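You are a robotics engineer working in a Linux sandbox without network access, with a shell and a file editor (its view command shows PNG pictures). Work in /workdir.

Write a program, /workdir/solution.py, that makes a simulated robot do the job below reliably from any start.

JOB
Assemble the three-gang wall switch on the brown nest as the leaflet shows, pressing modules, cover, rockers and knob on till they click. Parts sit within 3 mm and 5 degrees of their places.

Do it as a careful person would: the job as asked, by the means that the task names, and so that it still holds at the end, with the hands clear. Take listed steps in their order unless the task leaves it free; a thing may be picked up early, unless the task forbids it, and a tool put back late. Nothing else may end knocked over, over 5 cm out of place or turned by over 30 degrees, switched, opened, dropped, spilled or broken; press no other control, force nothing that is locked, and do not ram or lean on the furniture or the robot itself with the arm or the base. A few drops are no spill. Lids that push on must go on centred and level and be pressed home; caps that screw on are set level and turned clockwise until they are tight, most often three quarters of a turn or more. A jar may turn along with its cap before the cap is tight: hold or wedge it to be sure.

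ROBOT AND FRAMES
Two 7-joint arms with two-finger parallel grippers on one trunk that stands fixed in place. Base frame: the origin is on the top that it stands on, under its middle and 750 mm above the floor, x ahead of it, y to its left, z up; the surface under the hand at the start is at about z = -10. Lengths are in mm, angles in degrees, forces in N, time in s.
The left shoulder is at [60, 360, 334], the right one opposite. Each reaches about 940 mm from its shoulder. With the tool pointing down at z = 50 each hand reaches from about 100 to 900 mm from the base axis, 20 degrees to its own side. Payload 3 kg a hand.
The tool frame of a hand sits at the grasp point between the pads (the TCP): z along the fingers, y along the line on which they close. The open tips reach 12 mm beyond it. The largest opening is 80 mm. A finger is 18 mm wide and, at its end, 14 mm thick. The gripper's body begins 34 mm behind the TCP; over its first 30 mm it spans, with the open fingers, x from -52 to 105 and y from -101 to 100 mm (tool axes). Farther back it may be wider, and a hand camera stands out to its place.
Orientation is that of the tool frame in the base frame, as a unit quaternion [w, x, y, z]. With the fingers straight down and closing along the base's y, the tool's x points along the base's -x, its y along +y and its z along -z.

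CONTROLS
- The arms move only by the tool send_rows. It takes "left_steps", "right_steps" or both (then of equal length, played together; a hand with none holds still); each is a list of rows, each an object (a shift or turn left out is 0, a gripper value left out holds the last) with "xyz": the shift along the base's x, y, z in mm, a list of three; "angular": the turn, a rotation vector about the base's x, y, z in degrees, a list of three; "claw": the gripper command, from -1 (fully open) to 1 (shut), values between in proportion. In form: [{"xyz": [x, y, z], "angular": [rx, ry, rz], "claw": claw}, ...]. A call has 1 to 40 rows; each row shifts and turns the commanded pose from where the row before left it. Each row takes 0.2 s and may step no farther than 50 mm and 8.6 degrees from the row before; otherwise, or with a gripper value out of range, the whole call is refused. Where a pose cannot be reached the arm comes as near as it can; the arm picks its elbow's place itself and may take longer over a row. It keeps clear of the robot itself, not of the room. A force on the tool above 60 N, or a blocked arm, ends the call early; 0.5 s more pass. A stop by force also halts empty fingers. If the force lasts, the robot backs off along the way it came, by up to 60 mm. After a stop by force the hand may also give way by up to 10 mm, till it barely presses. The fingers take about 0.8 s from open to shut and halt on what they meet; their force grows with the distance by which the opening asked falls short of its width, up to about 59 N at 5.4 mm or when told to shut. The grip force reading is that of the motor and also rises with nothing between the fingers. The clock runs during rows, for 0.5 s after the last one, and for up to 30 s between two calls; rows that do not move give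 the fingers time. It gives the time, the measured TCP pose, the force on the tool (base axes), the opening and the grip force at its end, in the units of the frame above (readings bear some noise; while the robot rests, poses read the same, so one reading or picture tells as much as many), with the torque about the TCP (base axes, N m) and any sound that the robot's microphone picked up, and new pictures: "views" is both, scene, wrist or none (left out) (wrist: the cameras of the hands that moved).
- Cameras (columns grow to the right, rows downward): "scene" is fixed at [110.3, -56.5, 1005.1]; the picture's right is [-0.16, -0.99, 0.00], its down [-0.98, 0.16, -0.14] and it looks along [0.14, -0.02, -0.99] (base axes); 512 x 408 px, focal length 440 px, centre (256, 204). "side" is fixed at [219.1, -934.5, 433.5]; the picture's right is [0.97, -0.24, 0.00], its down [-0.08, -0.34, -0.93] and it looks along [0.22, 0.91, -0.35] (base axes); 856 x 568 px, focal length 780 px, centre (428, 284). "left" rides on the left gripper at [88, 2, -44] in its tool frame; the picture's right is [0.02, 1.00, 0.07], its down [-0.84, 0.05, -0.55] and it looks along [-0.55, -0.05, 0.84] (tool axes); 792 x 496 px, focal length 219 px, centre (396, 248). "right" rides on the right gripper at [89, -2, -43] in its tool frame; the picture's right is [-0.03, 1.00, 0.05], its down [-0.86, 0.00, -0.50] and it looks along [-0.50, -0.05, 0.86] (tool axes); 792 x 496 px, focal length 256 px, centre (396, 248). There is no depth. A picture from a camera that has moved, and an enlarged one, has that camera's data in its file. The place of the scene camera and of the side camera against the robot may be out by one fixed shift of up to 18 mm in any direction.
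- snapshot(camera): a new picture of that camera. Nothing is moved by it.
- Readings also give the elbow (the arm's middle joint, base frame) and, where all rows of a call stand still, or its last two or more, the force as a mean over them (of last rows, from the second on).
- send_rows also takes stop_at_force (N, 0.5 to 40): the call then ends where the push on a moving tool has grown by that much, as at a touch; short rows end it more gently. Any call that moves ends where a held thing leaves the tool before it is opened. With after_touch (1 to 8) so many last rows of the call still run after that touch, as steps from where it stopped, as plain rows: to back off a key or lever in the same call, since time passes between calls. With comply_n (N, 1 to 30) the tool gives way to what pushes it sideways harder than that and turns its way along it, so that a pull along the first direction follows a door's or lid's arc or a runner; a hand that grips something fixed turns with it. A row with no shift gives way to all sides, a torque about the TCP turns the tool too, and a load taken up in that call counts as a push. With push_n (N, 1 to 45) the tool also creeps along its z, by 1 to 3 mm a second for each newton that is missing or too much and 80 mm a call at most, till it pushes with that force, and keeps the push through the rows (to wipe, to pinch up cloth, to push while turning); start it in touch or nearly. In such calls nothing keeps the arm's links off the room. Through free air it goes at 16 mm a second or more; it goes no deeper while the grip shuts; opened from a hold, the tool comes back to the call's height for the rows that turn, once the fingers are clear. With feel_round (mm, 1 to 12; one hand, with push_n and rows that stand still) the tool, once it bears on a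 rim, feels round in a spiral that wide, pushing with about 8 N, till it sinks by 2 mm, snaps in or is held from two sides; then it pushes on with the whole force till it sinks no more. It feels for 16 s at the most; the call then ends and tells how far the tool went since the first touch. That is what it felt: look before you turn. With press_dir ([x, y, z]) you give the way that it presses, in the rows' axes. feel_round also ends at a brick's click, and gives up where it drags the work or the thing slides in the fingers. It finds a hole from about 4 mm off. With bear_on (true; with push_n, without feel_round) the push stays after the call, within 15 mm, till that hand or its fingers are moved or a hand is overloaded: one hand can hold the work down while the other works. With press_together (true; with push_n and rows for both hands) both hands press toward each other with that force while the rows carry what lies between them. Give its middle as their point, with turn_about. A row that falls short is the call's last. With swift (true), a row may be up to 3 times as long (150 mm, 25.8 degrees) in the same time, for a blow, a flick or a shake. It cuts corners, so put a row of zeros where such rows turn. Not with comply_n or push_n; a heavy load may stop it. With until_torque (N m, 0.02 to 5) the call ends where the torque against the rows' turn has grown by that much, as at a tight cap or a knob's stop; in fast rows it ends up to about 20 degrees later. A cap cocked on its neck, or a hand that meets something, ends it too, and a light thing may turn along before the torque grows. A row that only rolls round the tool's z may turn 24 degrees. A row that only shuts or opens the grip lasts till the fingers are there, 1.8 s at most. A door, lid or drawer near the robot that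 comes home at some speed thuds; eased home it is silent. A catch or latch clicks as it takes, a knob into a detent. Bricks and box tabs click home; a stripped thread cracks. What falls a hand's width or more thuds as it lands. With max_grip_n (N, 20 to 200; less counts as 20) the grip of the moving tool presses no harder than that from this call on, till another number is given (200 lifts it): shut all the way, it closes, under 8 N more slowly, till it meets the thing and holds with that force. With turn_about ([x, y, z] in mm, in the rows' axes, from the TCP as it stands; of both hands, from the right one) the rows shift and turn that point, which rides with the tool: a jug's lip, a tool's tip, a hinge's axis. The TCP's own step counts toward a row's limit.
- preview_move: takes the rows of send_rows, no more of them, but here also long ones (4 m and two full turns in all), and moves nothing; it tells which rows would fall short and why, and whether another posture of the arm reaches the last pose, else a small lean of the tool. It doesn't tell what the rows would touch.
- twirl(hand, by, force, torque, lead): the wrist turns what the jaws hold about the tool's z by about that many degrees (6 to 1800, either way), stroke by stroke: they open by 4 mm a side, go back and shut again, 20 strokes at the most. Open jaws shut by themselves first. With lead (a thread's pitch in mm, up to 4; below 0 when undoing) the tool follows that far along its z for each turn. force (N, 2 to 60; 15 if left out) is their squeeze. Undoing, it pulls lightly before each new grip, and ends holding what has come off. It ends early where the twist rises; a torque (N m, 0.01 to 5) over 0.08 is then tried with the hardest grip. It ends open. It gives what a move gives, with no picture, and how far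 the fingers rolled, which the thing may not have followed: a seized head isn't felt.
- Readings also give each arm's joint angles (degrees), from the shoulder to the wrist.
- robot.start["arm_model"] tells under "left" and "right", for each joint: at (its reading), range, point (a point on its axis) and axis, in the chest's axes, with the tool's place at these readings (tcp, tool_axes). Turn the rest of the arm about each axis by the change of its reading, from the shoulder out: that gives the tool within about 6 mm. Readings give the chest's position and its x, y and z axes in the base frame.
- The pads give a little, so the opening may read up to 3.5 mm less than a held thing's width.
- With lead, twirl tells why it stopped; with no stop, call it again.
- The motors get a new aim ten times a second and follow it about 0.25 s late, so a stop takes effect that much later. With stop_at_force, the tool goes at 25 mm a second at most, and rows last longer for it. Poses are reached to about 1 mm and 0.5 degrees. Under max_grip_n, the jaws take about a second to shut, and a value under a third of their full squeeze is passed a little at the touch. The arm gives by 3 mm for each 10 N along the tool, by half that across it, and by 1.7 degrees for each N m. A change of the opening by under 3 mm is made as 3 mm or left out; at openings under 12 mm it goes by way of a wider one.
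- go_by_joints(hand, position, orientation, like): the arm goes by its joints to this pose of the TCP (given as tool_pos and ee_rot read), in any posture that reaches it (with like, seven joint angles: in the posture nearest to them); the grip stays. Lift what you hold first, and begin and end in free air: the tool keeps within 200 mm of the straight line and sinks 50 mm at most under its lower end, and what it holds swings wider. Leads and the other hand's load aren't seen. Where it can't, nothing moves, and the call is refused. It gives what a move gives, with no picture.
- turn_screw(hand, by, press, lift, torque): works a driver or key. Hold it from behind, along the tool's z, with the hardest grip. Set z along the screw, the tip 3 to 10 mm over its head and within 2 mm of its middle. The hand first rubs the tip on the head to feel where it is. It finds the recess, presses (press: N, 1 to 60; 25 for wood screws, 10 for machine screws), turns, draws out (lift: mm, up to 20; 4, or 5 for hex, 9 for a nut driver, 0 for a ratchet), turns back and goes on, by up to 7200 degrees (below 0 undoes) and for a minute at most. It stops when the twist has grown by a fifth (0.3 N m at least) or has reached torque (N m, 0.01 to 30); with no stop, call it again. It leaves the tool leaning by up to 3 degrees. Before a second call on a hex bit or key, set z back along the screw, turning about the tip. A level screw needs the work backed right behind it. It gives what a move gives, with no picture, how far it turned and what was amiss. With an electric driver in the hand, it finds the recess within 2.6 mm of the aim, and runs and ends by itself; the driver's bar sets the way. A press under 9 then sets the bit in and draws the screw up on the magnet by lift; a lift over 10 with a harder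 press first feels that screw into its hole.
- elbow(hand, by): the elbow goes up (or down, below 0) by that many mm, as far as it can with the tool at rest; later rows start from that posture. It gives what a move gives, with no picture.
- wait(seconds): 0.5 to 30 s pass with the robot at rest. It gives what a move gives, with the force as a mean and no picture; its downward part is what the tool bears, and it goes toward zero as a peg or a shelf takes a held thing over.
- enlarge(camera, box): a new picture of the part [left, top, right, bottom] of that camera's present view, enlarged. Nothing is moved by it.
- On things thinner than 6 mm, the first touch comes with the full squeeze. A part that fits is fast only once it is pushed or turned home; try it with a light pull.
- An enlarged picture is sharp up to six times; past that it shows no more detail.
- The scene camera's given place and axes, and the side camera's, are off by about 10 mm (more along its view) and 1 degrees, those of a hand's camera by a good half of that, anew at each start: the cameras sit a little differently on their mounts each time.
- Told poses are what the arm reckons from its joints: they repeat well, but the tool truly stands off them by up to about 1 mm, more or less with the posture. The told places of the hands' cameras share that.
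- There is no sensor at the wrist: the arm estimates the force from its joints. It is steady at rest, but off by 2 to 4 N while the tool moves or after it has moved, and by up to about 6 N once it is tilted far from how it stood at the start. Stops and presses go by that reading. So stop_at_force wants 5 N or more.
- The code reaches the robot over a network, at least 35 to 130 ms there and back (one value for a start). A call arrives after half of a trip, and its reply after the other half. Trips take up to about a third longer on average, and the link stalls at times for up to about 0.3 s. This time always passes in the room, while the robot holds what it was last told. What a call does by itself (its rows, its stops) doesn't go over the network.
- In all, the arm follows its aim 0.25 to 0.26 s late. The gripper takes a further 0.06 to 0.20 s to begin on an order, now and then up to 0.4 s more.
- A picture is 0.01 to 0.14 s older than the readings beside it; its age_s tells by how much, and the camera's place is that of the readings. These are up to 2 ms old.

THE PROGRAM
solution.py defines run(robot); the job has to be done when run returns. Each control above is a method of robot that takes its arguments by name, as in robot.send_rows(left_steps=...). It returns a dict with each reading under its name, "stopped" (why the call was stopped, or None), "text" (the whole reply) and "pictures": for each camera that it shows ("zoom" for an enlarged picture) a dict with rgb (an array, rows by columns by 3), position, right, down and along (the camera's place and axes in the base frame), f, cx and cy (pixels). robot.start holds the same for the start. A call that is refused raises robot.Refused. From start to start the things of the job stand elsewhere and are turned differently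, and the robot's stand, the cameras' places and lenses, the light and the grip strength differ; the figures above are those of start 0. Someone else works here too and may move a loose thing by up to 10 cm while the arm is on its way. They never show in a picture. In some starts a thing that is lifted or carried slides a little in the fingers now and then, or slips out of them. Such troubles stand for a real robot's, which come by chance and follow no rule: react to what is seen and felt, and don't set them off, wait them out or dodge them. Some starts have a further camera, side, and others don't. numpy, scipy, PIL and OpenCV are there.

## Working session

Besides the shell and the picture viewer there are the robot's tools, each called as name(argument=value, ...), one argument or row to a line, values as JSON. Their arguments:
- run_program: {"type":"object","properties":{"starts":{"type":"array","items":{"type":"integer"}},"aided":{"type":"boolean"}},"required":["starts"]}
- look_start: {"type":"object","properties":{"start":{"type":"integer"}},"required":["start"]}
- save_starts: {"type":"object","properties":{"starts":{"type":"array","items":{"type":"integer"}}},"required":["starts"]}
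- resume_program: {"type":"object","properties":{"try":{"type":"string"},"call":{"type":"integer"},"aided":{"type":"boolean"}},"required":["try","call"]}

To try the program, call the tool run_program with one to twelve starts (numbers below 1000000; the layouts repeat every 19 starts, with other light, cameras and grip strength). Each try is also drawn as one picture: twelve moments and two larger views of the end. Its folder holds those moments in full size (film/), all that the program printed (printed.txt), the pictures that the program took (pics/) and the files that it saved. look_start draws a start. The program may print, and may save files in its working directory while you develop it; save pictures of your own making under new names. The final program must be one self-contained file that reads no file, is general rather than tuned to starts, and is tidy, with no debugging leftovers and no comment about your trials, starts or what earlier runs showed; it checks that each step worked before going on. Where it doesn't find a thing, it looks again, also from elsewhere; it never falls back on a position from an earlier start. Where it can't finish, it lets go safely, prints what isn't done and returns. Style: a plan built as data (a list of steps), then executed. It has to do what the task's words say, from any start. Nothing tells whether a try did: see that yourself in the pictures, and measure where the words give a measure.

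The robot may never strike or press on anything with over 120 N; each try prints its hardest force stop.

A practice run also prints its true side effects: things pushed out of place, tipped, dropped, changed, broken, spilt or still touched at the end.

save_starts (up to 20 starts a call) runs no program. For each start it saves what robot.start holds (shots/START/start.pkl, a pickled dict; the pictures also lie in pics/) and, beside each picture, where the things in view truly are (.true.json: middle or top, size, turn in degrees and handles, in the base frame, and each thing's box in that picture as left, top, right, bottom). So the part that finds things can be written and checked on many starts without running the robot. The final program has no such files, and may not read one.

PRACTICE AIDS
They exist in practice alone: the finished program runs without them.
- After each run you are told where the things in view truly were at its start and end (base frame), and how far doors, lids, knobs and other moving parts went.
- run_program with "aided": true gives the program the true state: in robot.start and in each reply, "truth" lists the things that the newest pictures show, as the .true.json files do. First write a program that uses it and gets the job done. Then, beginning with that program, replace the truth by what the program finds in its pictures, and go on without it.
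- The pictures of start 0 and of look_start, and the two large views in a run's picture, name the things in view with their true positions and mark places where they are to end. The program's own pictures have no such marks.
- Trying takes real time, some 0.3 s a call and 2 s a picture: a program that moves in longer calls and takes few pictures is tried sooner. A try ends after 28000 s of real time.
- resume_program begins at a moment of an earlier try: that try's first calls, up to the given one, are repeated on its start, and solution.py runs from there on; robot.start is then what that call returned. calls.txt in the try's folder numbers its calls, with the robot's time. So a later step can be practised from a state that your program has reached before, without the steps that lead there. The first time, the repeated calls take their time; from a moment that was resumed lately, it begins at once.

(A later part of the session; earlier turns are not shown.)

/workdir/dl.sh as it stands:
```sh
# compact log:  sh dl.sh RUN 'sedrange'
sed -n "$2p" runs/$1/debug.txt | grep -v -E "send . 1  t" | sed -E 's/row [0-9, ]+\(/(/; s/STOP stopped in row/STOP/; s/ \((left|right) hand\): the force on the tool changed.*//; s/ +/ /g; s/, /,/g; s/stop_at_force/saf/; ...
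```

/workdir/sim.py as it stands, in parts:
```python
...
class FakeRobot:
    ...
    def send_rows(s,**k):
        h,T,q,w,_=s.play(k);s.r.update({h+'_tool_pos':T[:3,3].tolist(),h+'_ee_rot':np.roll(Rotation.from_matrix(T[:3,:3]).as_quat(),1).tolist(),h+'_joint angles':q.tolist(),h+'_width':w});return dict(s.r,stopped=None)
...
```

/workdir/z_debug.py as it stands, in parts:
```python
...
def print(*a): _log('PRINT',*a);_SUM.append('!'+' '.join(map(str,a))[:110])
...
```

run_program(
  starts=[0,2,3,5],
  aided=true,
)

```text
start 0: the program ran to its end; ended at 945 s after 1015 calls; force stops 0; side effects: none; picture: runs/023_start0/film.png
truly, at the start (base frame, mm): grid frame middle [268.0, 83.0, 5.0], turned -84.0 degrees; light switch module middle [226.0, -328.0, 0.0], turned 81.0 degrees; dimmer module middle [471.0, -25.0, 1.0], turned -121.0 degrees; heater switch module middle [538.0, -270.0, 0.0], turned 139.0 degrees; cover frame middle [167.0, -153.0, -5.0], turned 119.0 degrees; white rocker middle [490.0, -249.0, -5.0], turned -18.0 degrees; red rocker middle [437.0, -72.0, -5.0], turned -44.0 degrees; dimmer knob middle [159.0, -267.0, -3.0], turned 29.0 degrees; boxed wall switch middle [651.0, -420.0, 88.0], turned -54.0 degrees; switch leaflet middle [629.0, 34.0, 125.0], turned -82.0 degrees; boxed wall switch middle [653.0, -419.0, 49.0], turned -57.0 degrees; boxed wall switch middle [654.0, -418.0, 10.0], turned -60.0 degrees; switch bench bin middle [625.0, 350.0, 20.0], turned -83.0 degrees
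truly, at the end (base frame, mm): grid frame middle [345.0, -79.0, 24.0], turned -84.0 degrees; light switch module middle [226.0, -328.0, 0.0], turned 81.0 degrees; dimmer module middle [421.0, -181.0, 1.0], turned -86.0 degrees; heater switch module middle [538.0, -270.0, 0.0], turned 139.0 degrees; cover frame middle [167.0, -153.0, -5.0], turned 119.0 degrees; white rocker middle [490.0, -249.0, -5.0], turned -18.0 degrees; red rocker middle [437.0, -72.0, -5.0], turned -44.0 degrees; dimmer knob middle [159.0, -267.0, -3.0], turned 29.0 degrees
ldh wkr table -9.1 size 0.931 grid:R dimm:R~ dimm:L BLOCKED BLOCKED BLOCKED BLOCKED !dimmer module: it does not go in; trying again dimm:L BLOCKED BLOCKED BLOCKED BLOCKED !dimmer module: it does not go in; trying again dimm:L BLOCKED BLOCKED BLOCKED BLOCKED !dimmer module: it does not go in; trying again dimm:L BLOCKED BLOCKED BLOCKED BLOCKED !dimmer module: it does not go in; trying again dimm:L BLOCKED BLOCKED BLOCKED BLOCKED !dimmer module: it does not go in; trying again dimm:L BLOCKED BLOCKED BLOCKED BLOCKED !dimmer module: it does not go in; trying again dimm:L BLOCKED BLOCKED BLOCKED BLOCKED !dimmer module: it does not go in; trying again dimm:L BLOCKED BLOCKED BLOCKED BLOCKED !dimmer module: it does not go in; trying again dimm:L BLOCKED BLOCKED BLOCKED BLOCKED !dimmer module: it does not go in; trying again dimm:L BLOCKED BLOCKED BLOCKED BLOCKED !dimmer module: it does not go in; trying again dimm:L BLOCKED BLOCKED BLOCKED BLOCKED !dimmer module: it does not go in; trying again dimm:L BLOCKED BLOCKED BLOCKED BLOCKED !dimmer module: it does not go in; trying again dimm:L BLOCKED BLOCKED BLOCKED BLOCKED !dimmer module: it does not go in; trying again dimm:L BLOCKED BLOCKED BLOCKED BLOCKED !dimmer module: it does not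 go in; trying again BLOCKED !dimmer module: it is not where it was; trying again !Stopped because the dimmer module could not be fitted. Not fitted: cover frame, dimmer module, heater module,  | 1032 s

start 2: the program ran to its end; ended at 508 s after 383 calls; force stops 0; side effects: none; picture: runs/023_start2/film.png
truly, at the start (base frame, mm): grid frame middle [235.0, 166.0, 7.0], turned -95.0 degrees; light switch module middle [464.0, -96.0, 4.0], turned -48.0 degrees; dimmer module middle [440.0, -320.0, 4.0], turned 154.0 degrees; heater switch module middle [383.0, -50.0, 4.0], turned 165.0 degrees; cover frame middle [375.0, 156.0, -2.0], turned 9.0 degrees; white rocker middle [220.0, -210.0, -3.0], turned 159.0 degrees; red rocker middle [160.0, -57.0, -3.0], turned 92.0 degrees; dimmer knob middle [204.0, -92.0, 0.0], turned 69.0 degrees; switch leaflet middle [601.0, 22.0, 117.0], turned -87.0 degrees; boxed wall switch middle [650.0, -406.0, 88.0], turned -41.0 degrees; switch bench bin middle [533.0, 394.0, 23.0], turned -43.0 degrees; boxed wall switch middle [651.0, -405.0, 50.0], turned -44.0 degrees; boxed wall switch middle [652.0, -403.0, 12.0], turned -47.0 degrees; strip leaflet middle [932.0, 72.0, 117.0], turned 89.0 degrees; strip bench bin middle [874.0, -354.0, 23.0], turned 71.0 degrees
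truly, at the end (base frame, mm): grid frame middle [382.0, -94.0, 9.0], turned -90.0 degrees; light switch module middle [464.0, -96.0, 4.0], turned -48.0 degrees; dimmer module middle [382.0, -95.0, 13.0], turned 90.0 degrees; heater switch module middle [382.0, -116.0, 8.0], turned -90.0 degrees; cover frame middle [375.0, 156.0, -2.0], turned 9.0 degrees; white rocker middle [220.0, -210.0, -3.0], turned 159.0 degrees; red rocker middle [160.0, -57.0, -3.0], turned 92.0 degrees; dimmer knob middle [204.0, -92.0, 0.0], turned 69.0 degrees
ldh wkr table -7.2 size 0.969 grid:R dimm:R snap17 heat:R~ !heater module: stopped in row 4 (right hand): the held thing left the tool; the commanded pose is now the meas heat:R~ !heater module: stopped in row 4 (right hand): the held thing left the tool; the commanded pose is now the meas heat:R~ !heater module: stopped in row 5 (right hand): the held thing left the tool; the commanded pose is now the meas heat:R~ heat:R BLOCKED !heater module: the work on the nest does not look as it should; trying again heat:R !heater module: the work on the nest does not look as it should; trying again !heater module: it is not where it was; trying again !heater module: it is not where it was; trying again !heater module: it is not where it was; trying again !heater module: it is not where it was; trying again !heater module: it is not where it was; trying again !Stopped because the heater module was not found. Not fitted: cover frame, heater module, light module, red roc | 390 s

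start 3: the program ran to its end; ended at 101 s after 100 calls; force stops 0; side effects: none; picture: runs/023_start3/film.png
truly, at the start (base frame, mm): grid frame middle [285.0, 180.0, 5.0], turned -89.0 degrees; light switch module middle [385.0, -210.0, 1.0], turned -162.0 degrees; dimmer module middle [267.0, -181.0, 1.0], turned 14.0 degrees; heater switch module middle [359.0, -117.0, 1.0], turned -12.0 degrees; cover frame middle [179.0, 111.0, -4.0], turned -116.0 degrees; white rocker middle [432.0, -143.0, -5.0], turned 162.0 degrees; red rocker middle [271.0, -374.0, -5.0], turned -48.0 degrees; dimmer knob middle [165.0, -208.0, -2.0], turned 32.0 degrees; boxed wall switch middle [676.0, -408.0, 93.0], turned -128.0 degrees; switch leaflet middle [644.0, 2.0, 123.0], turned -86.0 degrees; boxed wall switch middle [678.0, -410.0, 52.0], turned -131.0 degrees; boxed wall switch middle [679.0, -411.0, 11.0], turned -134.0 degrees; switch bench bin middle [623.0, 368.0, 21.0], turned -79.0 degrees
truly, at the end (base frame, mm): grid frame middle [285.0, 180.0, 5.0], turned -89.0 degrees; light switch module middle [385.0, -210.0, 1.0], turned -162.0 degrees; dimmer module middle [267.0, -181.0, 1.0], turned 14.0 degrees; heater switch module middle [359.0, -117.0, 1.0], turned -12.0 degrees; cover frame middle [179.0, 111.0, -4.0], turned -116.0 degrees; white rocker middle [432.0, -143.0, -5.0], turned 162.0 degrees; red rocker middle [271.0, -374.0, -5.0], turned -48.0 degrees; dimmer knob middle [165.0, -208.0, -2.0], turned 32.0 degrees
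ldh wkr table -9.3 size 0.922 !grid frame: no hand can take the grid frame from where it lies; trying again !grid frame: no hand can take the grid frame from where it lies; trying again !grid frame: no hand can take the grid frame from where it lies; trying again !grid frame: no hand can take the grid frame from where it lies; trying again !grid frame: no hand can take the grid frame from where it lies; trying again !grid frame: no hand can take the grid frame from where it lies; trying again !grid frame: no hand can take the grid frame from where it lies; trying again !grid frame: no hand can take the grid frame from where it lies; trying again !grid frame: no hand can take the grid frame from where it lies; trying again !grid frame: no hand can take the grid frame from where it lies; trying again !grid frame: no hand can take the grid frame from where it lies; trying again !grid frame: no hand can take the grid frame from where it lies; trying again !grid frame: no hand can take the grid frame from where it lies; trying again !grid frame: no hand can take the grid frame from where it lies; trying again !grid frame: no hand can take the grid frame from where it lies; trying again !grid frame: no hand can take the grid frame from where it lies; trying again !Stopped because the grid frame could not be fitted. Not fitted: cover frame, grid frame, dimmer module, heater | 90 s

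start 5: the program ran to its end; ended at 861 s after 797 calls; force stops 1, the hardest at 72 N; side effects: none; picture: runs/023_start5/film.png
truly, at the start (base frame, mm): grid frame middle [282.0, 128.0, 14.0], turned -90.0 degrees; light switch module middle [359.0, -324.0, 9.0], turned -70.0 degrees; dimmer module middle [280.0, -135.0, 10.0], turned -158.0 degrees; heater switch module middle [233.0, -88.0, 9.0], turned -67.0 degrees; cover frame middle [469.0, 213.0, 4.0], turned 101.0 degrees; white rocker middle [464.0, -257.0, 3.0], turned 154.0 degrees; red rocker middle [449.0, -333.0, 3.0], turned 133.0 degrees; dimmer knob middle [494.0, -111.0, 6.0], turned -156.0 degrees; switch leaflet middle [628.0, -110.0, 137.0], turned -91.0 degrees; boxed wall switch middle [664.0, -467.0, 97.0], turned -72.0 degrees; switch bench bin middle [626.0, 302.0, 29.0], turned -65.0 degrees; boxed wall switch middle [666.0, -467.0, 58.0], turned -75.0 degrees; boxed wall switch middle [668.0, -466.0, 19.0], turned -78.0 degrees
truly, at the end (base frame, mm): grid frame middle [342.0, -42.0, 34.0], turned -90.0 degrees; light switch module middle [359.0, -324.0, 9.0], turned -70.0 degrees; dimmer module middle [342.0, -42.0, 37.0], turned -90.0 degrees; heater switch module middle [233.0, -88.0, 9.0], turned -67.0 degrees; cover frame middle [469.0, 213.0, 4.0], turned 101.0 degrees; white rocker middle [464.0, -257.0, 3.0], turned 154.0 degrees; red rocker middle [449.0, -333.0, 3.0], turned 133.0 degrees; dimmer knob middle [494.0, -111.0, 6.0], turned -156.0 degrees
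ldh wkr table -1.3 size 0.952 grid:R dimm:L~ dimm:L BLOCKED BLOCKED BLOCKED BLOCKED !dimmer module: it does not go in; trying again dimm:L !dimmer module: stopped in row 6 (left hand): the held thing left the tool; the commanded pose is now the measu BLOCKED !dimmer module: it is not where it was; trying again dimm:L BLOCKED BLOCKED BLOCKED BLOCKED !dimmer module: it does not go in; trying again dimm:L BLOCKED BLOCKED BLOCKED BLOCKED !dimmer module: it does not go in; trying again dimm:L BLOCKED BLOCKED BLOCKED BLOCKED !dimmer module: it does not go in; trying again dimm:L BLOCKED BLOCKED BLOCKED BLOCKED !dimmer module: it does not go in; trying again dimm:L BLOCKED BLOCKED BLOCKED BLOCKED !dimmer module: it does not go in; trying again dimm:L BLOCKED BLOCKED BLOCKED BLOCKED !dimmer module: it does not go in; trying again dimm:L NOCLICK NOCLICK dimm:L BLOCKED BLOCKED BLOCKED BLOCKED !dimmer module: it does not go in; trying again NOCLICK snap46 !Stopped because the dimmer module could not be fitted. Not fitted: cover frame, dimmer module, heater module,  | 827 s
```

```bash
cd /workdir && sh dl.sh 023_start0 '/MOVE dimmer module left/,$' 130 | grep -v preview | sed -E 's/ q \[.*//' | head -48; echo; sh dl.sh 023_start3 '/SIZE/,$' 250 | head -18
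```

```text
 100 MOVE dimmer left seat cost 3.5 w41 take [ 420.4 -182.7 6. ] yaw-90 tilt-21 put [345. -84.4 31.6] yaw-84 tilt66 35
 103 l 36 t113 [420.8,-182.4,44.1] F [-0.6,1.2,2.2] w 29.9
 103 l 2 t115 [420.9,-182.4,44.1] F [-0.5,1.0,2.1] w 46.9 
 104 check dimmer v41 0.75 fit#94 q0.78 [ 419.9 -180.6 4.3] yaw-269.8 tilt86.9 d [-0.5 6.7 3.7]
 104 check dimmer v41 0.75 fit#96 q0.79 [ 419.9 -180.4 4.4] yaw-269.9 tilt86.9 d [-0. 0. 0.]
 105 MOVE dimmer left seat cost 3.1 w41 take [ 419.9 -176. 7.7] yaw-90 tilt-21 put [344.8 -82.5 31.5] yaw-84 tilt66 3
 105 l 4 t117 [420.0,-175.9,45.5] F [-1.3,0.3,1.9] w 46.9 
 106 check dimmer v42 0.76 fit#97 q0.79 [ 419.9 -178.9 4.9] yaw89.9 tilt86.7 d [-0.1 1.7 0.6]
 106 check dimmer v42 0.77
 106 l 2 t118 [419.7,-174.2,32.8] F [-1.6,1.8,2.5] w 46.9 
 107 l 7 saf: 7 t120 [420.4,-174.2,8.7] F [-0.4,0.1,2.3] w 46.9 
 108 l 2 t121 [420.4,-174.2,8.7] F [-0.5,0.1,2.3] w 44.2 
 111 l 16 t125 [345.2,-82.8,61.7] F [2.1,-0.9,-2.6] w 44.2
 112 fit#100 v43 dimmer q0.77 [-5. -0. 5.7 0.6 0.6 1.5 0. ]
 112 fit#101 v43 grid frame q0.66 [ 0.6 -0.9 -0.4 0. 0. -0.1 0. ]
 113 l 2 t126 [346.2,-87.0,61.3] F [2.2,0.1,-2.0] w 44.2 
 114 l 1 saf: 8 t127 [345.9,-87.3,57.2] F [1.4,-0.4,-3.0] w 44.2 
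 115 fit#102 v44 dimmer q0.73 [-0.3 0.4 0.2 -0.7 -0.4 -1.8 0. ]
 115 fit#103 v44 grid frame q0.66 [-0.1 -0.2 -0.2 0. 0. 0. 0. ]
 115 l 2 t128 [345.4,-86.4,58.4] F [2.7,-0.6,-3.0] w 44.2 
 116 l 1 saf: 8 t129 [345.2,-87.3,57.5] F [3.1,0.2,-3.0] w 44.2 
 117 fit#104 v45 dimmer q0.73 [ 0.1 -0. -0. -0.2 0.1 -0.2 0. ]
 117 fit#105 v45 grid frame q0.69 [ 0.3 0.2 0.2 0. 0. -0. 0. ]
 120 l 9 saf: 9 t132 [346.3,-87.1,52.6] F [2.0,0.1,0.8] w 44.2
 122 fit#106 v46 dimmer q0.80 [ 0.3 0.1 -0.2 -0.3 0.1 -0.6 0. ]
 122 fit#107 v46 grid frame q0.70 [-0.9 0.2 -0.2 0. 0. 0. 0. ]
 123 l 2 t134 [345.7,-86.7,62.1] F [2.4,-0.7,-2.3] w 44.2 
 124 l 2 saf: 8 t135 [344.3,-86.3,58.3] F [3.3,-0.1,-1.5] w 44.2 
 124 fit#108 v47 dimmer q0.71 [-0.5 -0.2 0.3 0.8 -0.1 1.7 0. ]
 124 fit#109 v47 grid frame q0.67 [-0.2 0.2 0.3 0. 0. -0. 0. ]
 125 l 2 t136 [345.4,-87.1,57.6] F [1.8,-1.1,-2.0] w 44.2 
 126 l 1 saf: 8 t137 [344.5,-86.1,58.9] F [2.3,-1.8,-2.6] w 44.2 
 127 fit#110 v48 dimmer q0.70 [-0. 0.2 0. -0.3 -0.1 -0.6 0. ]
 127 fit#111 v48 grid frame q0.67 [ 0.7 0.1 -0.2 0. 0. 0. 0. ]
 131 l 10 saf: 9 t142 [346.1,-87.2,52.2] F [2.3,-0.5,-0.1] w 44.2
 133 fit#112 v49 dimmer q0.79 [ 0.5 0.1 -0.3 -0.5 0.2 -1. 0. ]
 133 fit#113 v49 grid frame q0.72 [ 0.4 0.2 -0. 0. 0. -0.1 0. ]
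 134 l 2 t144 [345.7,-86.1,61.8] F [2.0,0.2,-2.4] w 44.2 
 135 l 2 saf: 8 t144 [345.7,-86.0,57.6] F [1.4,-0.1,-1.6] w 44.2 
 135 fit#114 v50 dimmer q0.71 [-0.5 -0.2 0.2 0.5 -0.2 1. 0. ]
 135 fit#115 v50 grid frame q0.66 [0.1 0.1 0.2 0. 0. 0. 0. ]
 140 l 9 saf: 9 t149 [345.9,-86.9,53.6] F [1.3,-0.4,-1.1] w 44.2
 142 fit#116 v51 dimmer q0.72 [-0. 0.1 0. -0. -0. -0. 0. ]
 142 fit#117 v51 grid frame q0.72 [-0.1 -0. 0.2 0. 0. -0. 0. ]
 143 l 2 t151 [345.9,-86.7,62.7] F [1.4,-0.1,-2.9] w 44.2 
 144 l 2 saf: 8 t152 [346.0,-85.8,58.0] F [1.9,0.3,-1.8] w 44.2 
 145 fit#118 v52 dimmer q0.69 [-0.3 -0. 0.1 0.2 -0.1 0.4 0. ]
 145 fit#119 v52 grid frame q0.68 [-0.2 0.1 -0.5 0. 0. 0. 0. ]

 73 SIZE 0.9217225441850813
 73 FOUND nest [347.2 10.3 -9.3] yaw-89.5 tilt0.0
 73 FOUND cover frame [178.4 108.7 -5.9] yaw64.2 tilt0.0
 73 FOUND grid frame [ 115.7 -299.2 -9.3] yaw-0.1 tilt0.0
 73 FOUND dimmer [ 266. -180.3 0.9] yaw-166.2 tilt87.0
 73 FOUND heater [ 353.8 -117.3 2.5] yaw-191.9 tilt87.0
 73 FOUND light [ 387.5 -209. 1.7] yaw18.5 tilt87.0
 73 FOUND red rocker [ 269.1 -374.4 -8.2] yaw-228.4 tilt0.0
 73 FOUND knob [ 163.1 -208.2 -8.7] yaw-1.3 tilt0.0
 73 FOUND white rocker [ 429.9 -144.2 -7.9] yaw-17.8 tilt0.0
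 73 PRINT grid frame: no hand can take the grid frame from where it lies; trying again
 73 r 2 t64 [375.6,43.8,362.1] F [-0.2,-2.1,-1.0] w 33.2 
 74 r 2 t65 [375.4,43.9,382.8] F [-0.1,-1.3,-1.5] w 33.2 
 74 PRINT grid frame: no hand can take the grid frame from where it lies; trying again
 74 r 2 t66 [375.3,43.9,382.8] F [-0.1,-1.3,-1.5] w 36.2 
 75 r 2 t66 [375.0,43.7,403.1] F [-2.7,-1.2,-0.5] w 36.2 
 75 PRINT grid frame: no hand can take the grid frame from where it lies; trying again
 75 r 2 t68 [375.0,43.7,402.9] F [-2.6,-1.1,-0.4] w 39.2 
```

```bash
cd /workdir && sh dl.sh 023_start2 '/DONE dimmer/,$' 130 | grep -v preview | sed -E 's/ q \[[^]]*\]//' | head -84
```

```text
 126 DONE dimmer
 128 MOVE heater right DETOUR cost 3.1 w46 take [390.1 -52.9 8.4] yaw-195 tilt-12 put [ 381. -107.5 17.5] yaw-90 tilt59 12
 129 r 13 t143 [390.2,-53.1,46.0] F [-1.6,0.5,0.2] w 14.2 
 130 r 2 t144 [390.2,-53.0,45.9] F [-1.7,0.4,0.1] w 52.2 
 130 check heater v45 0.60 fit#84 q0.77 [387.8 -50.9 4. ] yaw-15.6 tilt86.7 d [ 2.1 0.8 -1.1]
 130 check heater v45 0.60 fit#86 q0.77 [387.7 -50.9 4. ] yaw-15.6 tilt86.7 d [ 0. -0. 0.]
 131 r 2 t146 [391.1,-52.0,33.1] F [-1.3,1.8,-0.3] w 52.2 
 132 r 7 saf: 7 t148 [392.8,-52.3,6.9] F [-1.8,0.1,0.9] w 52.1 
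 133 r 2 t150 [392.5,-52.3,7.3] F [-1.8,0.0,0.9] w 46.1 
 134 r 38 t151 [392.0,-54.0,28.8] F [-1.4,0.6,-0.2] w 8.1 STOP stopped in (right hand): the held thin
 134 PRINT heater: stopped in (right hand): the held thing left the tool; the commanded pose is now the measured one; trying again
 135 r 2 t153 [391.9,-54.2,43.9] F [-2.3,1.1,-0.7] w 2.0 
 136 r 2 t154 [391.5,-54.4,63.9] F [-1.4,1.6,-1.8] w 2.0 
 138 r 29 t161 [420.7,-80.3,139.4] F [-1.3,2.8,-0.7] w 2.0 
 140 recognise heater v47 0.74 fit#87 q0.83 [390.4 -51.4 4.7] yaw-15.8 tilt87.0 d [-0.1 0.1 1. ]
 142 MOVE heater right DETOUR cost 3.1 w46 take [394.7 -52.6 8.1] yaw-196 tilt-12 put [ 381. -107.5 17.5] yaw-90 tilt59 30
 145 r 31 t170 [395.5,-52.2,47.2] F [-0.7,0.9,-1.2] w 2.0 
 146 r 2 t172 [395.5,-52.2,47.1] F [-0.8,0.7,-1.2] w 52.1 
 147 check heater v48 0.61 fit#95 q0.79 [391. -51.6 4. ] yaw-16.2 tilt86.7 d [ 0.7 -0.2 -0.8]
 147 check heater v48 0.61
 147 r 2 t173 [395.0,-52.8,32.0] F [-1.7,1.1,0.6] w 52.1 
 148 r 7 saf: 7 t175 [395.3,-52.8,8.0] F [-1.8,1.6,1.4] w 52.1 
 149 r 2 t177 [395.3,-52.7,8.0] F [-1.8,1.5,1.5] w 46.2 
 150 r 37 t178 [395.2,-55.6,31.8] F [-1.5,0.1,-0.3] w 19.7 STOP stopped in (right hand): the held thi
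 150 PRINT heater: stopped in (right hand): the held thing left the tool; the commanded pose is now the measured one; trying again
 151 r 2 t180 [394.7,-55.6,47.1] F [-0.4,0.4,-1.6] w 2.0 
 154 r 23 t186 [432.8,-49.8,138.6] F [0.1,0.0,-1.8] w 2.0 
 156 recognise heater v50 0.67 fit#99 q0.74 [396.2 -54. 5.3] yaw-17.2 tilt87.0 d [ 0.6 -0.7 1.6]
 158 MOVE heater right DETOUR cost 3.1 w46 take [400.5 -55.3 8.7] yaw-197 tilt-12 put [ 381. -107.5 17.5] yaw-90 tilt59 24
 161 r 25 t195 [400.2,-56.6,46.7] F [-2.4,0.5,-0.7] w 2.0 
 161 r 2 t196 [400.2,-56.6,46.6] F [-2.2,0.7,-0.7] w 52.1 
 162 check heater v51 0.59 fit#106 q0.77 [396.9 -53.9 3.7] yaw-17.5 tilt86.7 d [ 0.7 0.1 -1.6]
 162 check heater v51 0.59
 163 r 2 t198 [401.4,-54.7,32.1] F [-2.1,0.6,-1.3] w 52.1 
 165 r 7 saf: 7 t203 [400.9,-55.7,7.2] F [-1.3,1.0,-2.1] w 52.1 
 167 r 2 t204 [400.9,-55.6,7.1] F [-1.2,1.1,-2.0] w 46.2 
 168 r 38 t206 [400.7,-57.7,41.5] F [-0.9,0.9,0.0] w 3.8 STOP stopped in (right hand): the held thing
 168 PRINT heater: stopped in (right hand): the held thing left the tool; the commanded pose is now the measured one; trying again
 169 r 2 t208 [400.6,-58.1,56.6] F [-0.6,-0.7,-0.6] w 2.0 
 170 r 12 t212 [387.8,-22.0,139.9] F [-0.9,0.0,0.1] w 2.0 
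 173 recognise heater v53 0.56 fit#109 q0.66 [397. -55.2 5. ] yaw-17.5 tilt87.0 d [-0.2 -1. 1.4]
 176 MOVE heater right DETOUR cost 3.1 w46 take [401.3 -56.5 8.4] yaw-197 tilt-12 put [ 381. -107.5 17.5] yaw-90 tilt59 12
 177 r 13 t218 [401.9,-56.6,46.9] F [-1.4,0.4,0.5] w 2.0 
 178 r 2 t220 [401.9,-56.5,46.8] F [-1.3,0.4,0.4] w 52.0 
 178 check heater v54 0.59 fit#117 q0.78 [397.2 -54.7 4.1] yaw-17.8 tilt86.7 d [ 0.2 0.4 -1. ]
 178 check heater v54 0.59
 179 r 2 t222 [402.1,-56.4,32.4] F [-1.6,1.0,0.1] w 52.0 
 182 r 7 saf: 7 t227 [401.2,-56.3,7.0] F [-0.6,0.8,-0.4] w 52.0 
 183 r 2 t229 [401.2,-56.3,7.0] F [-0.6,0.5,-0.1] w 46.2 
 190 r 38 t238 [381.8,-105.3,30.7] F [0.9,2.5,-1.9] w 46.2 
 191 fit#120 v55 heater q0.82 [-0.6 0.3 0.5 -0.4 0.2 0.1 0. ]
 193 r 7 saf: 9 t240 [381.8,-105.9,18.2] F [1.1,1.3,-3.8] w 46.2 
 194 r 2 t241 [381.8,-105.9,18.1] F [0.9,1.2,-3.4] w 52.2 
 194 r 2 t242 [381.6,-106.1,48.0] F [0.8,2.2,-2.3] w 52.2 
 194 MOVE heater right seat cost 1.1 w45 take [ 381.8 -105.6 16.9] yaw89 tilt0 put [305.7 -16.8 36.8] yaw-268 tilt-0 26
 197 r 27 t248 [381.9,-105.4,55.0] F [-0.2,0.7,0.1] w 52.2 
 197 r 2 t249 [381.9,-105.4,55.0] F [-0.2,0.8,0.0] w 52.2 
 198 check heater v56 0.63 fit#121 q0.73 [ 382. -112.7 13.6] yaw89.5 tilt0.2 d [ 0.1 -7.1 3.7]
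 198 check heater v56 0.63 fit#123 q0.74 [ 382. -112.9 13.8] yaw89.4 tilt0.1 d [ 0. -0. 0.]
 199 MOVE heater right seat cost 1.1 w45 take [ 382. -112.7 20.6] yaw89 tilt-0 put [305.7 -16.8 36.8] yaw-268 tilt-0 3
 199 r 4 t251 [381.4,-113.1,58.4] F [-0.7,2.0,-0.5] w 52.2 
 200 r 2 t252 [381.4,-113.1,58.4] F [-0.6,1.9,-0.5] w 52.2 
 201 check heater v57 0.64 fit#124 q0.75 [ 381.9 -113. 13.7] yaw89.5 tilt0.2 d [-0. -0.3 0.2]
 201 check heater v57 0.64 fit#126 q0.75 [ 381.9 -113. 13.7] yaw89.5 tilt0.2 d [ 0. -0. 0.]
 202 r 2 t254 [382.2,-112.0,40.0] F [-0.1,-0.1,0.6] w 52.2 
 203 r 5 saf: 7 t256 [382.0,-113.7,20.7] F [-0.8,0.3,1.3] w 52.2 
 203 r 2 t258 [381.9,-113.6,20.7] F [-1.0,0.4,1.6] w 45.1 
 205 r 11 t260 [306.2,-17.5,77.0] F [0.6,-1.4,0.4] w 45.1 
 206 fit#127 v58 heater q0.71 [-4. 0.1 3.3 0.3 -0. -0.3 0. ]
 206 fit#128 v58 dimmer q0.54 [-0.2 0.2 0.2 0. 0. -0. 0. ]
 207 r 2 t262 [305.5,-21.3,76.9] F [-0.3,-1.3,-0.3] w 45.1 
 209 r 5 saf: 8 t263 [305.9,-21.7,60.5] F [-1.3,-1.3,0.5] w 45.1 
 210 fit#129 v59 heater q0.71 [ 0.3 0. -0.2 0.1 0.3 0.2 0. ]
 210 fit#130 v59 dimmer q0.57 [0.1 0.2 0.1 0. 0. 0.1 0. ]
 213 r 9 saf: 9 t267 [305.7,-21.0,46.6] F [-0.2,-0.6,-0.7] w 45.1 STOP stopped in
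 214 fit#131 v60 heater q0.66 [-0.2 -0. 0.1 -0.1 0.1 -0.1 0. ]
 214 fit#132 v60 dimmer q0.29 [-1.3 5.3 -4.1 0. 0. -1. 0. ]
 214 PRINT heater: the work on the nest does not look as it should; trying again
 217 r 10 t272 [382.4,-117.0,37.3] F [-1.4,-0.3,-0.8] w 45.1 
 219 r 7 saf: 9 t274 [382.1,-117.4,25.8] F [-2.3,-2.3,6.0] w 45.1 
 220 r 2 t275 [381.9,-117.3,25.7] F [-1.2,1.4,0.4] w 51.1 
 220 r 2 t276 [381.9,-117.2,53.8] F [-1.6,2.2,-1.0] w 51.1 
 221 r 2 t277 [381.9,-117.2,53.7] F [-1.6,2.3,-1.1] w 54.1 
 221 r 2 t278 [382.0,-116.8,73.9] F [-1.2,2.0,-0.4] w 54.1 
```

```bash
cd /workdir && n=$(grep -n "MOVE dimmer" runs/023_start5/debug.txt | tail -2 | head -1 | cut -d: -f1); sh dl.sh 023_start5 "$n,\$" 130 | grep -v preview | sed -E 's/ q \[[^]]*\]//; s/ t[0-9]+//' > /tmp/a.txt; grep -n -E " w 1[345]\.|fit.*dimmer|w 5[01]" /tmp/a.txt | awk -F: '{print $2}' | cut -c5-80 | sed -n '1,200p' | awk 'NR>6' | sed -E 's/ w 1[345]\.[0-9] *$//' | paste -sd'|' | sed 's/| l 4 /|/g' | cut -c1-6000
```

```text
 l 2 [342.8,-49.2,80.5] F [1.2,-1.3,-1.3] w 51.1 | fit#253 v120 dimmer q0.69 [-3.4 0.2 12.4 0.4 0.1 0.1 0. ]| fit#254 v120 dimmer q0.69 [-3.4 0.2 3.3 0.4 0. 0.1 0. ]| fit#255 v120 dimmer q0.80 [-3.3 0.5 3.3 -0.1 -9.7 -0. 0. ]| l 13 [342.7,-42.6,91.7] F [0.6,-0.1,-0.1] w 51.1 | l 2 [342.7,-42.6,91.6] F [0.6,-0.1,-0.1]|saf|[343.1,-41.6,78.7] F [-1.2,-0.6,4.1]|[343.4,-41.9,76.0] F [1.3,-0.5,0.3]|[343.7,-42.1,75.6] F [0.3,1.0,5.2]|[343.8,-42.2,75.5] F [-0.4,2.2,8.4]|[343.8,-42.0,75.4] F [-1.2,3.0,11.1]|[343.9,-42.0,75.3] F [-2.3,2.3,16.0]|[344.0,-42.0,75.3] F [-2.9,3.0,18.8]|[343.9,-42.0,75.2] F [-1.8,4.4,23.5]|[344.0,-42.0,75.2] F [-3.1,3.2,28.2]|[344.0,-42.0,75.2] F [-3.4,4.1,30.9]|[344.1,-42.0,75.1] F [-4.4,2.8,35.5]|[344.1,-42.0,75.1] F [-5.0,3.7,38.2]|[344.0,-42.0,75.1] F [-3.8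,4.8,43.1]|[344.0,-42.0,75.1] F [-4.0,2.6,44.9]|[344.1,-42.1,75.0] F [-5.2,4.3,50.3]|[344.0,-42.1,75.0] F [-3.9,5.5,55.4]| l 3 [341.8,-37.5,97.9] F [-0.7,0.3,-1.6]| fit#257 v121 dimmer q0.30 [ -2.6 3.5 6.4 -11. -2.6 1.6 0. ]| fit#258 v121 dimmer q0.53 [ -1.9 -2.6 -1.4 -3.7 -13.1 -1.5 0. ]| fit#259 v121 dimmer q0.68 [ 2.1 0.1 -6.5 -0.5 -4.2 -0.1 0. ]|[343.5,-42.7,90.9] F [-0.6,-0.5,0.0]| l 2 [343.5,-42.7,90.9] F [-0.7,-0.5,0.0]| l 5 saf|[343.5,-42.5,75.6] F [0.5,0.4,2.6]|[343.6,-42.9,75.4] F [1.0,1.9,7.9]|[343.6,-42.9,75.4] F [0.5,2.9,10.6]|[343.7,-42.8,75.3] F [-0.5,2.1,15.4]|[343.7,-42.9,75.3] F [-1.3,3.0,18.2]|[343.8,-42.9,75.2] F [-2.3,4.8,23.6]|[343.9,-43.0,75.2] F [-2.8,5.6,26.4]|[344.1,-43.2,75.2] F [-4.0,7.5,32.1]|[344.0,-43.1,75.1] F [-2.8,5.8,35.8]|[344.0,-43.1,75.1] F [-3.0,6.6,38.6]|[344.1,-43.1,75.1] F [-4.0,5.5,43.2]|[344.1,-43.1,75.1] F [-4.6,6.3,45.9]|[344.1,-43.1,75.0] F [-3.4,7.3,50.7]| l 3 [342.0,-38.9,99.5] F [-0.5,-0.9,-0.7]| fit#261 v122 dimmer q0.29 [ -3.2 2.4 5. -10.2 -5.3 1.6 0. ]| fit#262 v122 dimmer q0.55 [ -2. -2.5 -1.5 -4. -14.1 -0.5 0. ]| fit#263 v122 dimmer q0.69 [-0.2 -0.1 0. 0.1 -0.3 0.3 0. ]| l 15 [339.4,-42.7,97.7] F [0.6,0.5,-0.3]| fit#268 v124 dimmer q0.61 [-1.9 -0.3 0.8 -0.3 0.5 -0.5 0. ]| fit#270 v125 dimmer q0.58 [-0.3 -0. 0.2 -0.4 -0.1 -0.4 0. ]| fit#272 v126 dimmer q0.57 [-0.1 -0. 0.1 -0.1 -0.2 -0.1 0. ]| fit#274 v127 dimmer q0.57 [ 0.1 0. -0.2 0.1 0.3 0.2 0. ]| fit#276 v128 dimmer q0.61 [-0.1 -0. 0.1 0. -0.1 0. 0. ]| fit#278 v129 dimmer q0.59 [ 0.1 0. -0.1 0. 0.1 0.1 0. ]| fit#280 v130 dimmer q0.60 [-0.1 -0. 0.1 -0.1 -0.3 -0.1 0. ]| fit#282 v131 dimmer q0.59 [ 0.1 0. -0.1 -0. 0.3 -0.1 0. ]| l 2 [342.9,-43.8,91.4] F [-0.1,0.1,0.8]|saf|[344.2,-43.1,75.6] F [-0.2,0.7,4.7]|[344.4,-43.2,75.4] F [-1.2,2.4,9.9]|[344.3,-43.4,75.4] F [-1.9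,3.4,12.9]|[344.4,-43.4,75.3] F [-2.8,5.2,18.4]|[344.5,-43.4,75.3] F [-3.4,3.6,20.5]|[344.4,-43.4,75.3] F [-2.2,4.7,25.1]|[344.5,-43.4,75.3] F [-2.7,5.5,27.8]|[344.5,-43.4,75.2] F [-3.7,4.6,32.6]|[344.6,-43.4,75.2] F [-4.2,5.4,35.3]|[344.5,-43.4,75.2] F [-2.9,6.4,40.0]|[344.6,-43.3,75.1] F [-3.9,5.4,44.7]|[344.6,-43.4,75.1] F [-4.4,6.1,47.4]|[344.5,-43.3,75.1] F [-3.0,4.3,51.2]| l 3 [341.8,-39.1,100.8] F [0.6,-0.4,-1.8]| fit#284 v132 dimmer q0.69 [ -2.7 1.5 9.6 -1.1 -12. -0.1 0. ]| fit#285 v132 dimmer q0.56 [ -2.6 0.8 -0.1 -3.1 -11.4 -0.9 0. ]| fit#286 v132 dimmer q0.68 [ 1.4 1.2 -3.3 -0.5 1.2 -0.5 0. ]|[343.0,-42.4,90.5] F [0.4,0.2,-1.0]| l 5 saf|[341.9,-41.7,74.1] F [0.6,-0.2,0.4]|[342.1,-42.0,73.5] F [0.7,0.1,1.1]|[342.0,-42.1,71.6] F [0.6,0.0,2.2]|[342.3,-42.2,71.5] F [0.0,1.0,6.3]|[342.5,-42.4,71.4] F [-0.7,2.1,8.8]|[342.6,-42.5,71.3] F [-2.7,4.0,14.2]|[342.8,-42.6,71.0] F [-3.0,3.4,16.9]|[342.8,-42.6,70.8] F [-1.2,3.3,19.2]|[342.8,-42.9,70.6] F [-2.7,1.6,23.0]|[342.9,-42.9,70.4] F [-3.6,2.7,26.2]|[343.0,-43.0,70.1] F [-4.9,3.6,29.8]|[343.3,-42.9,69.8] F [-2.7,3.3,30.9]|[343.4,-42.9,69.7] F [-3.8,1.9,34.4]|[343.3,-42.9,69.5] F [-2.5,3.0,38.4]|[343.4,-42.9,69.4] F [-2.6,3.2,38.5]|[343.5,-42.9,69.2] F [-4.6,5.8,46.5]|[343.2,-41.8,58.3] F [0.1,0.5,22.3] w 14.4 snap | l 3 [340.5,-39.2,93.8] F [-0.1,0.8,-0.9]| fit#288 v133 dimmer q0.76 [-0. 0.4 0.9 0.3 -0.1 0. 0. ]| fit#289 v133 dimmer q0.44 [ 1.9 2.1 2.1 0.3 0.1 -0.1 0. ]| fit#290 v133 dimmer q0.28 [ 2.6 -1.1 -6.3 1.5 -3.2 -0.2 0. ]| PRINT Stopped because the dimmer could not be fitted. Not fitted| l 31 [250.4,620.3,379.5] F [0.9,0.2,-0.1]
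```

```bash
cd /workdir && python3 lv.py 023_start0 f106 f107 023_start5 f255 f259; sh dl.sh 023_start5 '/MOVE dimmer module left/,$' 130 | grep -v preview | sed -E 's/ q \[[^]]*\]//' | head -36
```

```text
 91 MOVE dimmer left DETOUR cost 7.6 w45 take [ 281.3 -134.5 14.1] yaw22 tilt-0 put [ 279.2 -157.2 12.8] yaw-45 tilt-0 35
 94 l 36 t106 [281.3,-133.8,51.9] F [-0.8,0.6,0.8] w 30.0 
 94 l 2 t107 [281.3,-133.9,51.8] F [-0.9,0.6,0.8] w 51.0 
 95 check dimmer v38 0.83 fit#79 q0.88 [ 279.6 -136. 10.2] yaw22.1 tilt87.3 d [ 1.8 -0.1 -0.5]
 95 check dimmer v38 0.84
 96 l 2 t108 [283.0,-134.5,38.9] F [-0.1,0.9,0.6] w 51.0 
 97 l 7 saf: 7 t110 [282.6,-134.9,13.9] F [-0.6,0.9,1.0] w 51.0 
 97 l 2 t112 [282.6,-134.9,13.9] F [-0.6,1.0,1.0] w 45.4 
 101 l 15 t115 [279.5,-156.3,26.2] F [0.6,1.0,0.7] w 45.4 
 102 fit#82 v39 dimmer q0.84 [ 0.2 -0.1 -0.2 0.1 -0.1 -0.2 0. ]
 104 l 7 saf: 9 t118 [279.5,-156.0,13.7] F [-0.3,0.4,1.2] w 45.4 STOP stopped in
 105 l 2 t119 [279.5,-155.9,13.7] F [-0.4,0.1,0.9] w 51.4 
 105 l 2 t120 [279.4,-155.9,44.4] F [-0.5,0.6,-0.9] w 51.4 
 106 MOVE dimmer left seat cost 2.7 w43 take [ 280.5 -157. 13.8] yaw-225 tilt-21 put [342.5 -47.1 40.3] yaw-90 tilt66 25
 108 l 26 t126 [279.3,-156.1,50.7] F [-0.2,-0.1,-0.8] w 51.4 
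 109 l 2 t128 [279.2,-156.1,50.8] F [-0.3,-0.7,-1.0] w 48.4 
 109 check dimmer v40 0.76 fit#83 q0.84 [ 280.4 -157.3 12.4] yaw-44.6 tilt86.5 d [ 3.3 -3.6 3.6]
 109 check dimmer v40 0.76
 110 MOVE dimmer left seat cost 2.4 w43 take [ 283.9 -160.6 15.9] yaw-225 tilt-21 put [342.5 -45.6 40.2] yaw-90 tilt66 3
 110 l 4 t130 [284.3,-160.2,53.4] F [-2.3,1.1,-1.6] w 48.4 
 111 check dimmer v41 0.74 fit#86 q0.83 [ 280.9 -157.5 12.7] yaw-44.6 tilt86.4 d [ 0.4 -0.3 0.3]
 111 check dimmer v41 0.74 fit#88 q0.83 [ 280.9 -157.6 12.8] yaw-44.6 tilt86.3 d [-0. 0. -0.]
 112 l 2 t131 [283.6,-161.3,40.7] F [-0.8,0.1,1.1] w 48.4 
 113 l 7 saf: 7 t134 [285.3,-160.7,16.8] F [0.2,-1.3,2.0] w 48.4 
 114 l 2 t135 [285.4,-160.7,16.9] F [0.4,-1.2,2.0] w 45.1 
 120 l 24 t141 [340.0,-46.9,71.1] F [0.1,-2.0,0.0] w 45.1 
 120 fit#89 v42 dimmer q0.79 [-1.9 -0.3 3. 0.2 2. 0. 0. ]
 120 fit#90 v42 grid frame q0.75 [ 0.5 0.3 -0.1 0. 0. 0.2 0. ]
 122 l 2 t142 [342.7,-47.4,71.3] F [-1.1,-1.3,0.1] w 45.1 
 123 l 2 saf: 8 t143 [342.0,-48.4,63.9] F [0.2,0.0,1.3] w 45.1 
 123 fit#91 v43 dimmer q0.79 [-0. 0. 0. 0.1 0. 0. 0. ]
 124 fit#92 v43 grid frame q0.70 [ 0.1 -0.4 0.3 0. 0. 0. 0. ]
 128 l 8 saf: 9 t147 [342.4,-47.9,60.6] F [-0.9,1.0,4.0] w 45.1 STOP stopped in
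 129 fit#93 v44 dimmer q0.73 [-0.1 0. 0. 0.1 0.8 0.2 0. ]
 129 fit#94 v44 grid frame q0.62 [ 0.4 -0.2 -0.1 0. 0. -0.1 0. ]
 130 l 2 t150 [342.9,-49.1,69.9] F [-1.2,-0.4,-0.2] w 45.1 
```

View /workdir/v/l.png

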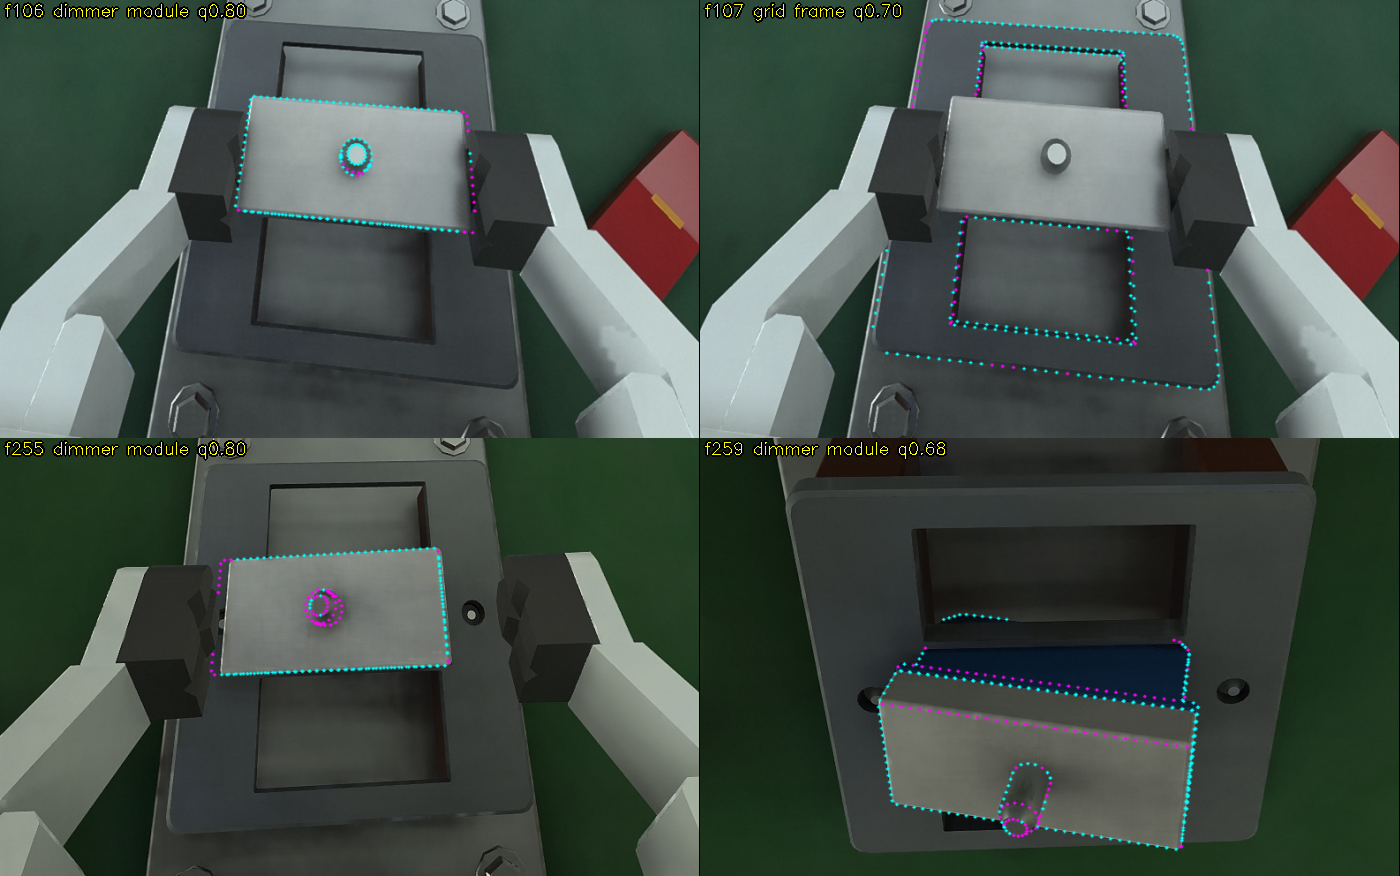

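```bash
cd /workdir && grep -n -E "t14[3-7] " runs/023_start5/debug.txt | cut -c1-150; awk '$2>143 && $2<148' runs/023_start5/calls.txt; ls shots/5/pics; n=$(grep -n "fit#253" runs/023_start5/debug.txt | cut -d: -f1); sed -n "$((n-12)),$((n))p" runs/023_start5/debug.txt | sed -E 's/ +/ /g' | cut -c1-150
```

```text
122: 123     send l 2 {'stop_at_force': 8} t143 [342.0, -48.4, 63.9] F [0.2, 0.0, 1.3] w 45.1   
125: 124     send l 1  t144 [343.2, -48.4, 63.8] F [0.0, 0.3, 1.0] w 45.1   
126: 125     send l 1  t145 [342.0, -48.3, 63.6] F [0.7, -0.1, 0.7] w 45.1   
127: 126     send l 1  t146 [342.2, -48.2, 63.6] F [0.2, -0.2, 0.3] w 45.1   
128: 128     send l 8 {'stop_at_force': 9} t147 [342.4, -47.9, 60.6] F [-0.9, 1.0, 4.0] w 45.1   STOP stopped in row 5 (left hand): the force on the t
121 143.1 s send_rows
122 143.2 s enlarge
123 144.2 s send_rows
124 145.0 s send_rows
125 145.8 s send_rows
126 147.4 s send_rows
000_left.json
000_left.png
000_left.true.json
000_right.json
000_right.png
000_right.true.json
000_scene.json
000_scene.png
000_scene.true.json
000_side.json
000_side.png
000_side.true.json
 663 fit#250 v118 grid frame q0.66 [ 0.7 0.5 -0.2 0. 0. -0.2 0. ]
 664 send l 2 t666 [343.1, -49.3, 71.0] F [0.7, -0.5, 0.0] w 45.1 
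 665 send l 4 {'stop_at_force': 8} t668 [343.9, -49.3, 58.9] F [0.7, -0.4, 2.1] w 45.1 
 666 fit#251 v119 dimmer module q0.80 [ 0.1 -0. -0.1 0. 0. 0.1 0. ]
 666 fit#252 v119 grid frame q0.71 [-0.7 0. 0.2 0. 0. -0. 0. ]
 667 send l 1 t669 [344.0, -49.3, 59.2] F [0.8, -0.4, 2.1] w 45.1 
 668 send l 1 t670 [344.1, -49.5, 59.2] F [0.9, 0.1, 0.8] w 45.1 
 669 send l 1 t671 [343.2, -48.9, 58.7] F [0.9, -0.1, 0.7] w 45.1 
 670 send l 1 t671 [343.4, -49.1, 58.7] F [0.8, 0.1, 0.5] w 45.1 
 672 send l 5 {'stop_at_force': 9} t673 [343.0, -49.7, 52.3] F [-1.0, -0.3, 4.5] w 45.1 
 674 send l 2 t675 [342.9, -49.7, 52.3] F [-0.5, -0.2, 0.9] w 51.1 
 675 send l 2 t676 [342.8, -49.2, 80.5] F [1.2, -1.3, -1.3] w 51.1 
 675 fit#253 v120 dimmer module q0.69 [-3.4 0.2 12.4 0.4 0.1 0.1 0. ]
```

```bash
cd /workdir && cat > solution.py <<'E'
import numpy as np, cv2
def run(robot):
    def S(rows,**k):
        r=robot.send_rows(left_steps=rows,**k);print(r['left_tool_pos'],r['left_ft_force'],r['left_torque'],r.get('heard') or '',(r['stopped'] or '')[30:100]);return r
    def Z(name):
        p=robot.snapshot(camera='side')['pictures']['side'];d=np.array([342,-42,48])-p['position']
        u=p['cx']+p['f']*(d@p['right'])/(d@p['along']);v=p['cy']+p['f']*(d@p['down'])/(d@p['along'])
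        z=robot.enlarge(camera='side',box=[int(u-71),int(v-47),int(u+71),int(v+47)])['pictures']['zoom'];cv2.imwrite(name,z['rgb'][...,::-1])
    for i in range(12):
        r=S([{'xyz':[0,0,-0.4]}]*3+[{}])
        if i==4: Z('a.png')
        if r.get('heard') or r['stopped'] or r['left_ft_force'][2]>25: break
    Z('b.png')
E
```

```text
(no output)
```

resume_program(
  try="023_start5",
  call=125,
  aided=true,
)

```text
start 5: the program ran to its end; ended at 163 s after 16 calls; force stops 0; side effects: ms dimmer is still touched; picture: runs/024_start5/film.png
truly, at the start (base frame, mm): grid frame middle [282.0, 128.0, 14.0], turned -90.0 degrees; light switch module middle [359.0, -324.0, 9.0], turned -70.0 degrees; dimmer module middle [280.0, -135.0, 10.0], turned -158.0 degrees; heater switch module middle [233.0, -88.0, 9.0], turned -67.0 degrees; cover frame middle [469.0, 213.0, 4.0], turned 101.0 degrees; white rocker middle [464.0, -257.0, 3.0], turned 154.0 degrees; red rocker middle [449.0, -333.0, 3.0], turned 133.0 degrees; dimmer knob middle [494.0, -111.0, 6.0], turned -156.0 degrees; switch leaflet middle [628.0, -110.0, 137.0], turned -91.0 degrees; boxed wall switch middle [664.0, -467.0, 97.0], turned -72.0 degrees; switch bench bin middle [626.0, 302.0, 29.0], turned -65.0 degrees; boxed wall switch middle [666.0, -467.0, 58.0], turned -75.0 degrees; boxed wall switch middle [668.0, -466.0, 19.0], turned -78.0 degrees
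truly, at the end (base frame, mm): grid frame middle [343.0, -43.0, 34.0], turned -90.0 degrees; light switch module middle [359.0, -324.0, 9.0], turned -70.0 degrees; dimmer module middle [343.0, -42.0, 43.0], turned -90.0 degrees; heater switch module middle [233.0, -88.0, 9.0], turned -67.0 degrees; cover frame middle [469.0, 213.0, 4.0], turned 101.0 degrees; white rocker middle [464.0, -257.0, 3.0], turned 154.0 degrees; red rocker middle [449.0, -333.0, 3.0], turned 133.0 degrees; dimmer knob middle [494.0, -111.0, 6.0], turned -156.0 degrees; switch leaflet middle [628.0, -110.0, 137.0], turned -91.0 degrees
[342.1, -48.4, 62.8] [0.1, -0.1, 0.6] [-0.04, -0.1, 0.37]  
[342.3, -48.0, 61.3] [0.1, 0.5, 1.5] [-0.19, -0.14, 0.36]  
[342.4, -48.0, 60.8] [0.6, 0.8, 3.9] [-0.21, -0.12, 0.4]  
[342.5, -48.2, 60.2] [0.6, 1.4, 7.1] [-0.21, -0.07, 0.46]  
[342.5, -48.2, 60.1] [0.1, 1.9, 8.4] [-0.19, -0.07, 0.45]  
[342.6, -48.3, 59.4] [0.0, 2.8, 11.8] [-0.16, -0.05, 0.46]  
[342.6, -48.1, 58.7] [0.0, 3.4, 13.3] [-0.11, -0.07, 0.45]  
[342.7, -48.2, 58.6] [-0.4, 3.9, 14.9] [-0.09, -0.05, 0.45]  
[342.8, -48.5, 54.8] [0.0, 3.5, 7.9] [-0.1, -0.08, 0.45]  
[342.8, -48.5, 54.8] [-0.4, 4.1, 11.0] [-0.08, -0.06, 0.44]  
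[342.8, -48.5, 54.5] [-0.3, 4.4, 13.1] [-0.05, -0.05, 0.59]  
[342.8, -48.6, 54.0] [-1.0, 5.2, 16.0] [-0.06, -0.06, 0.43]
```

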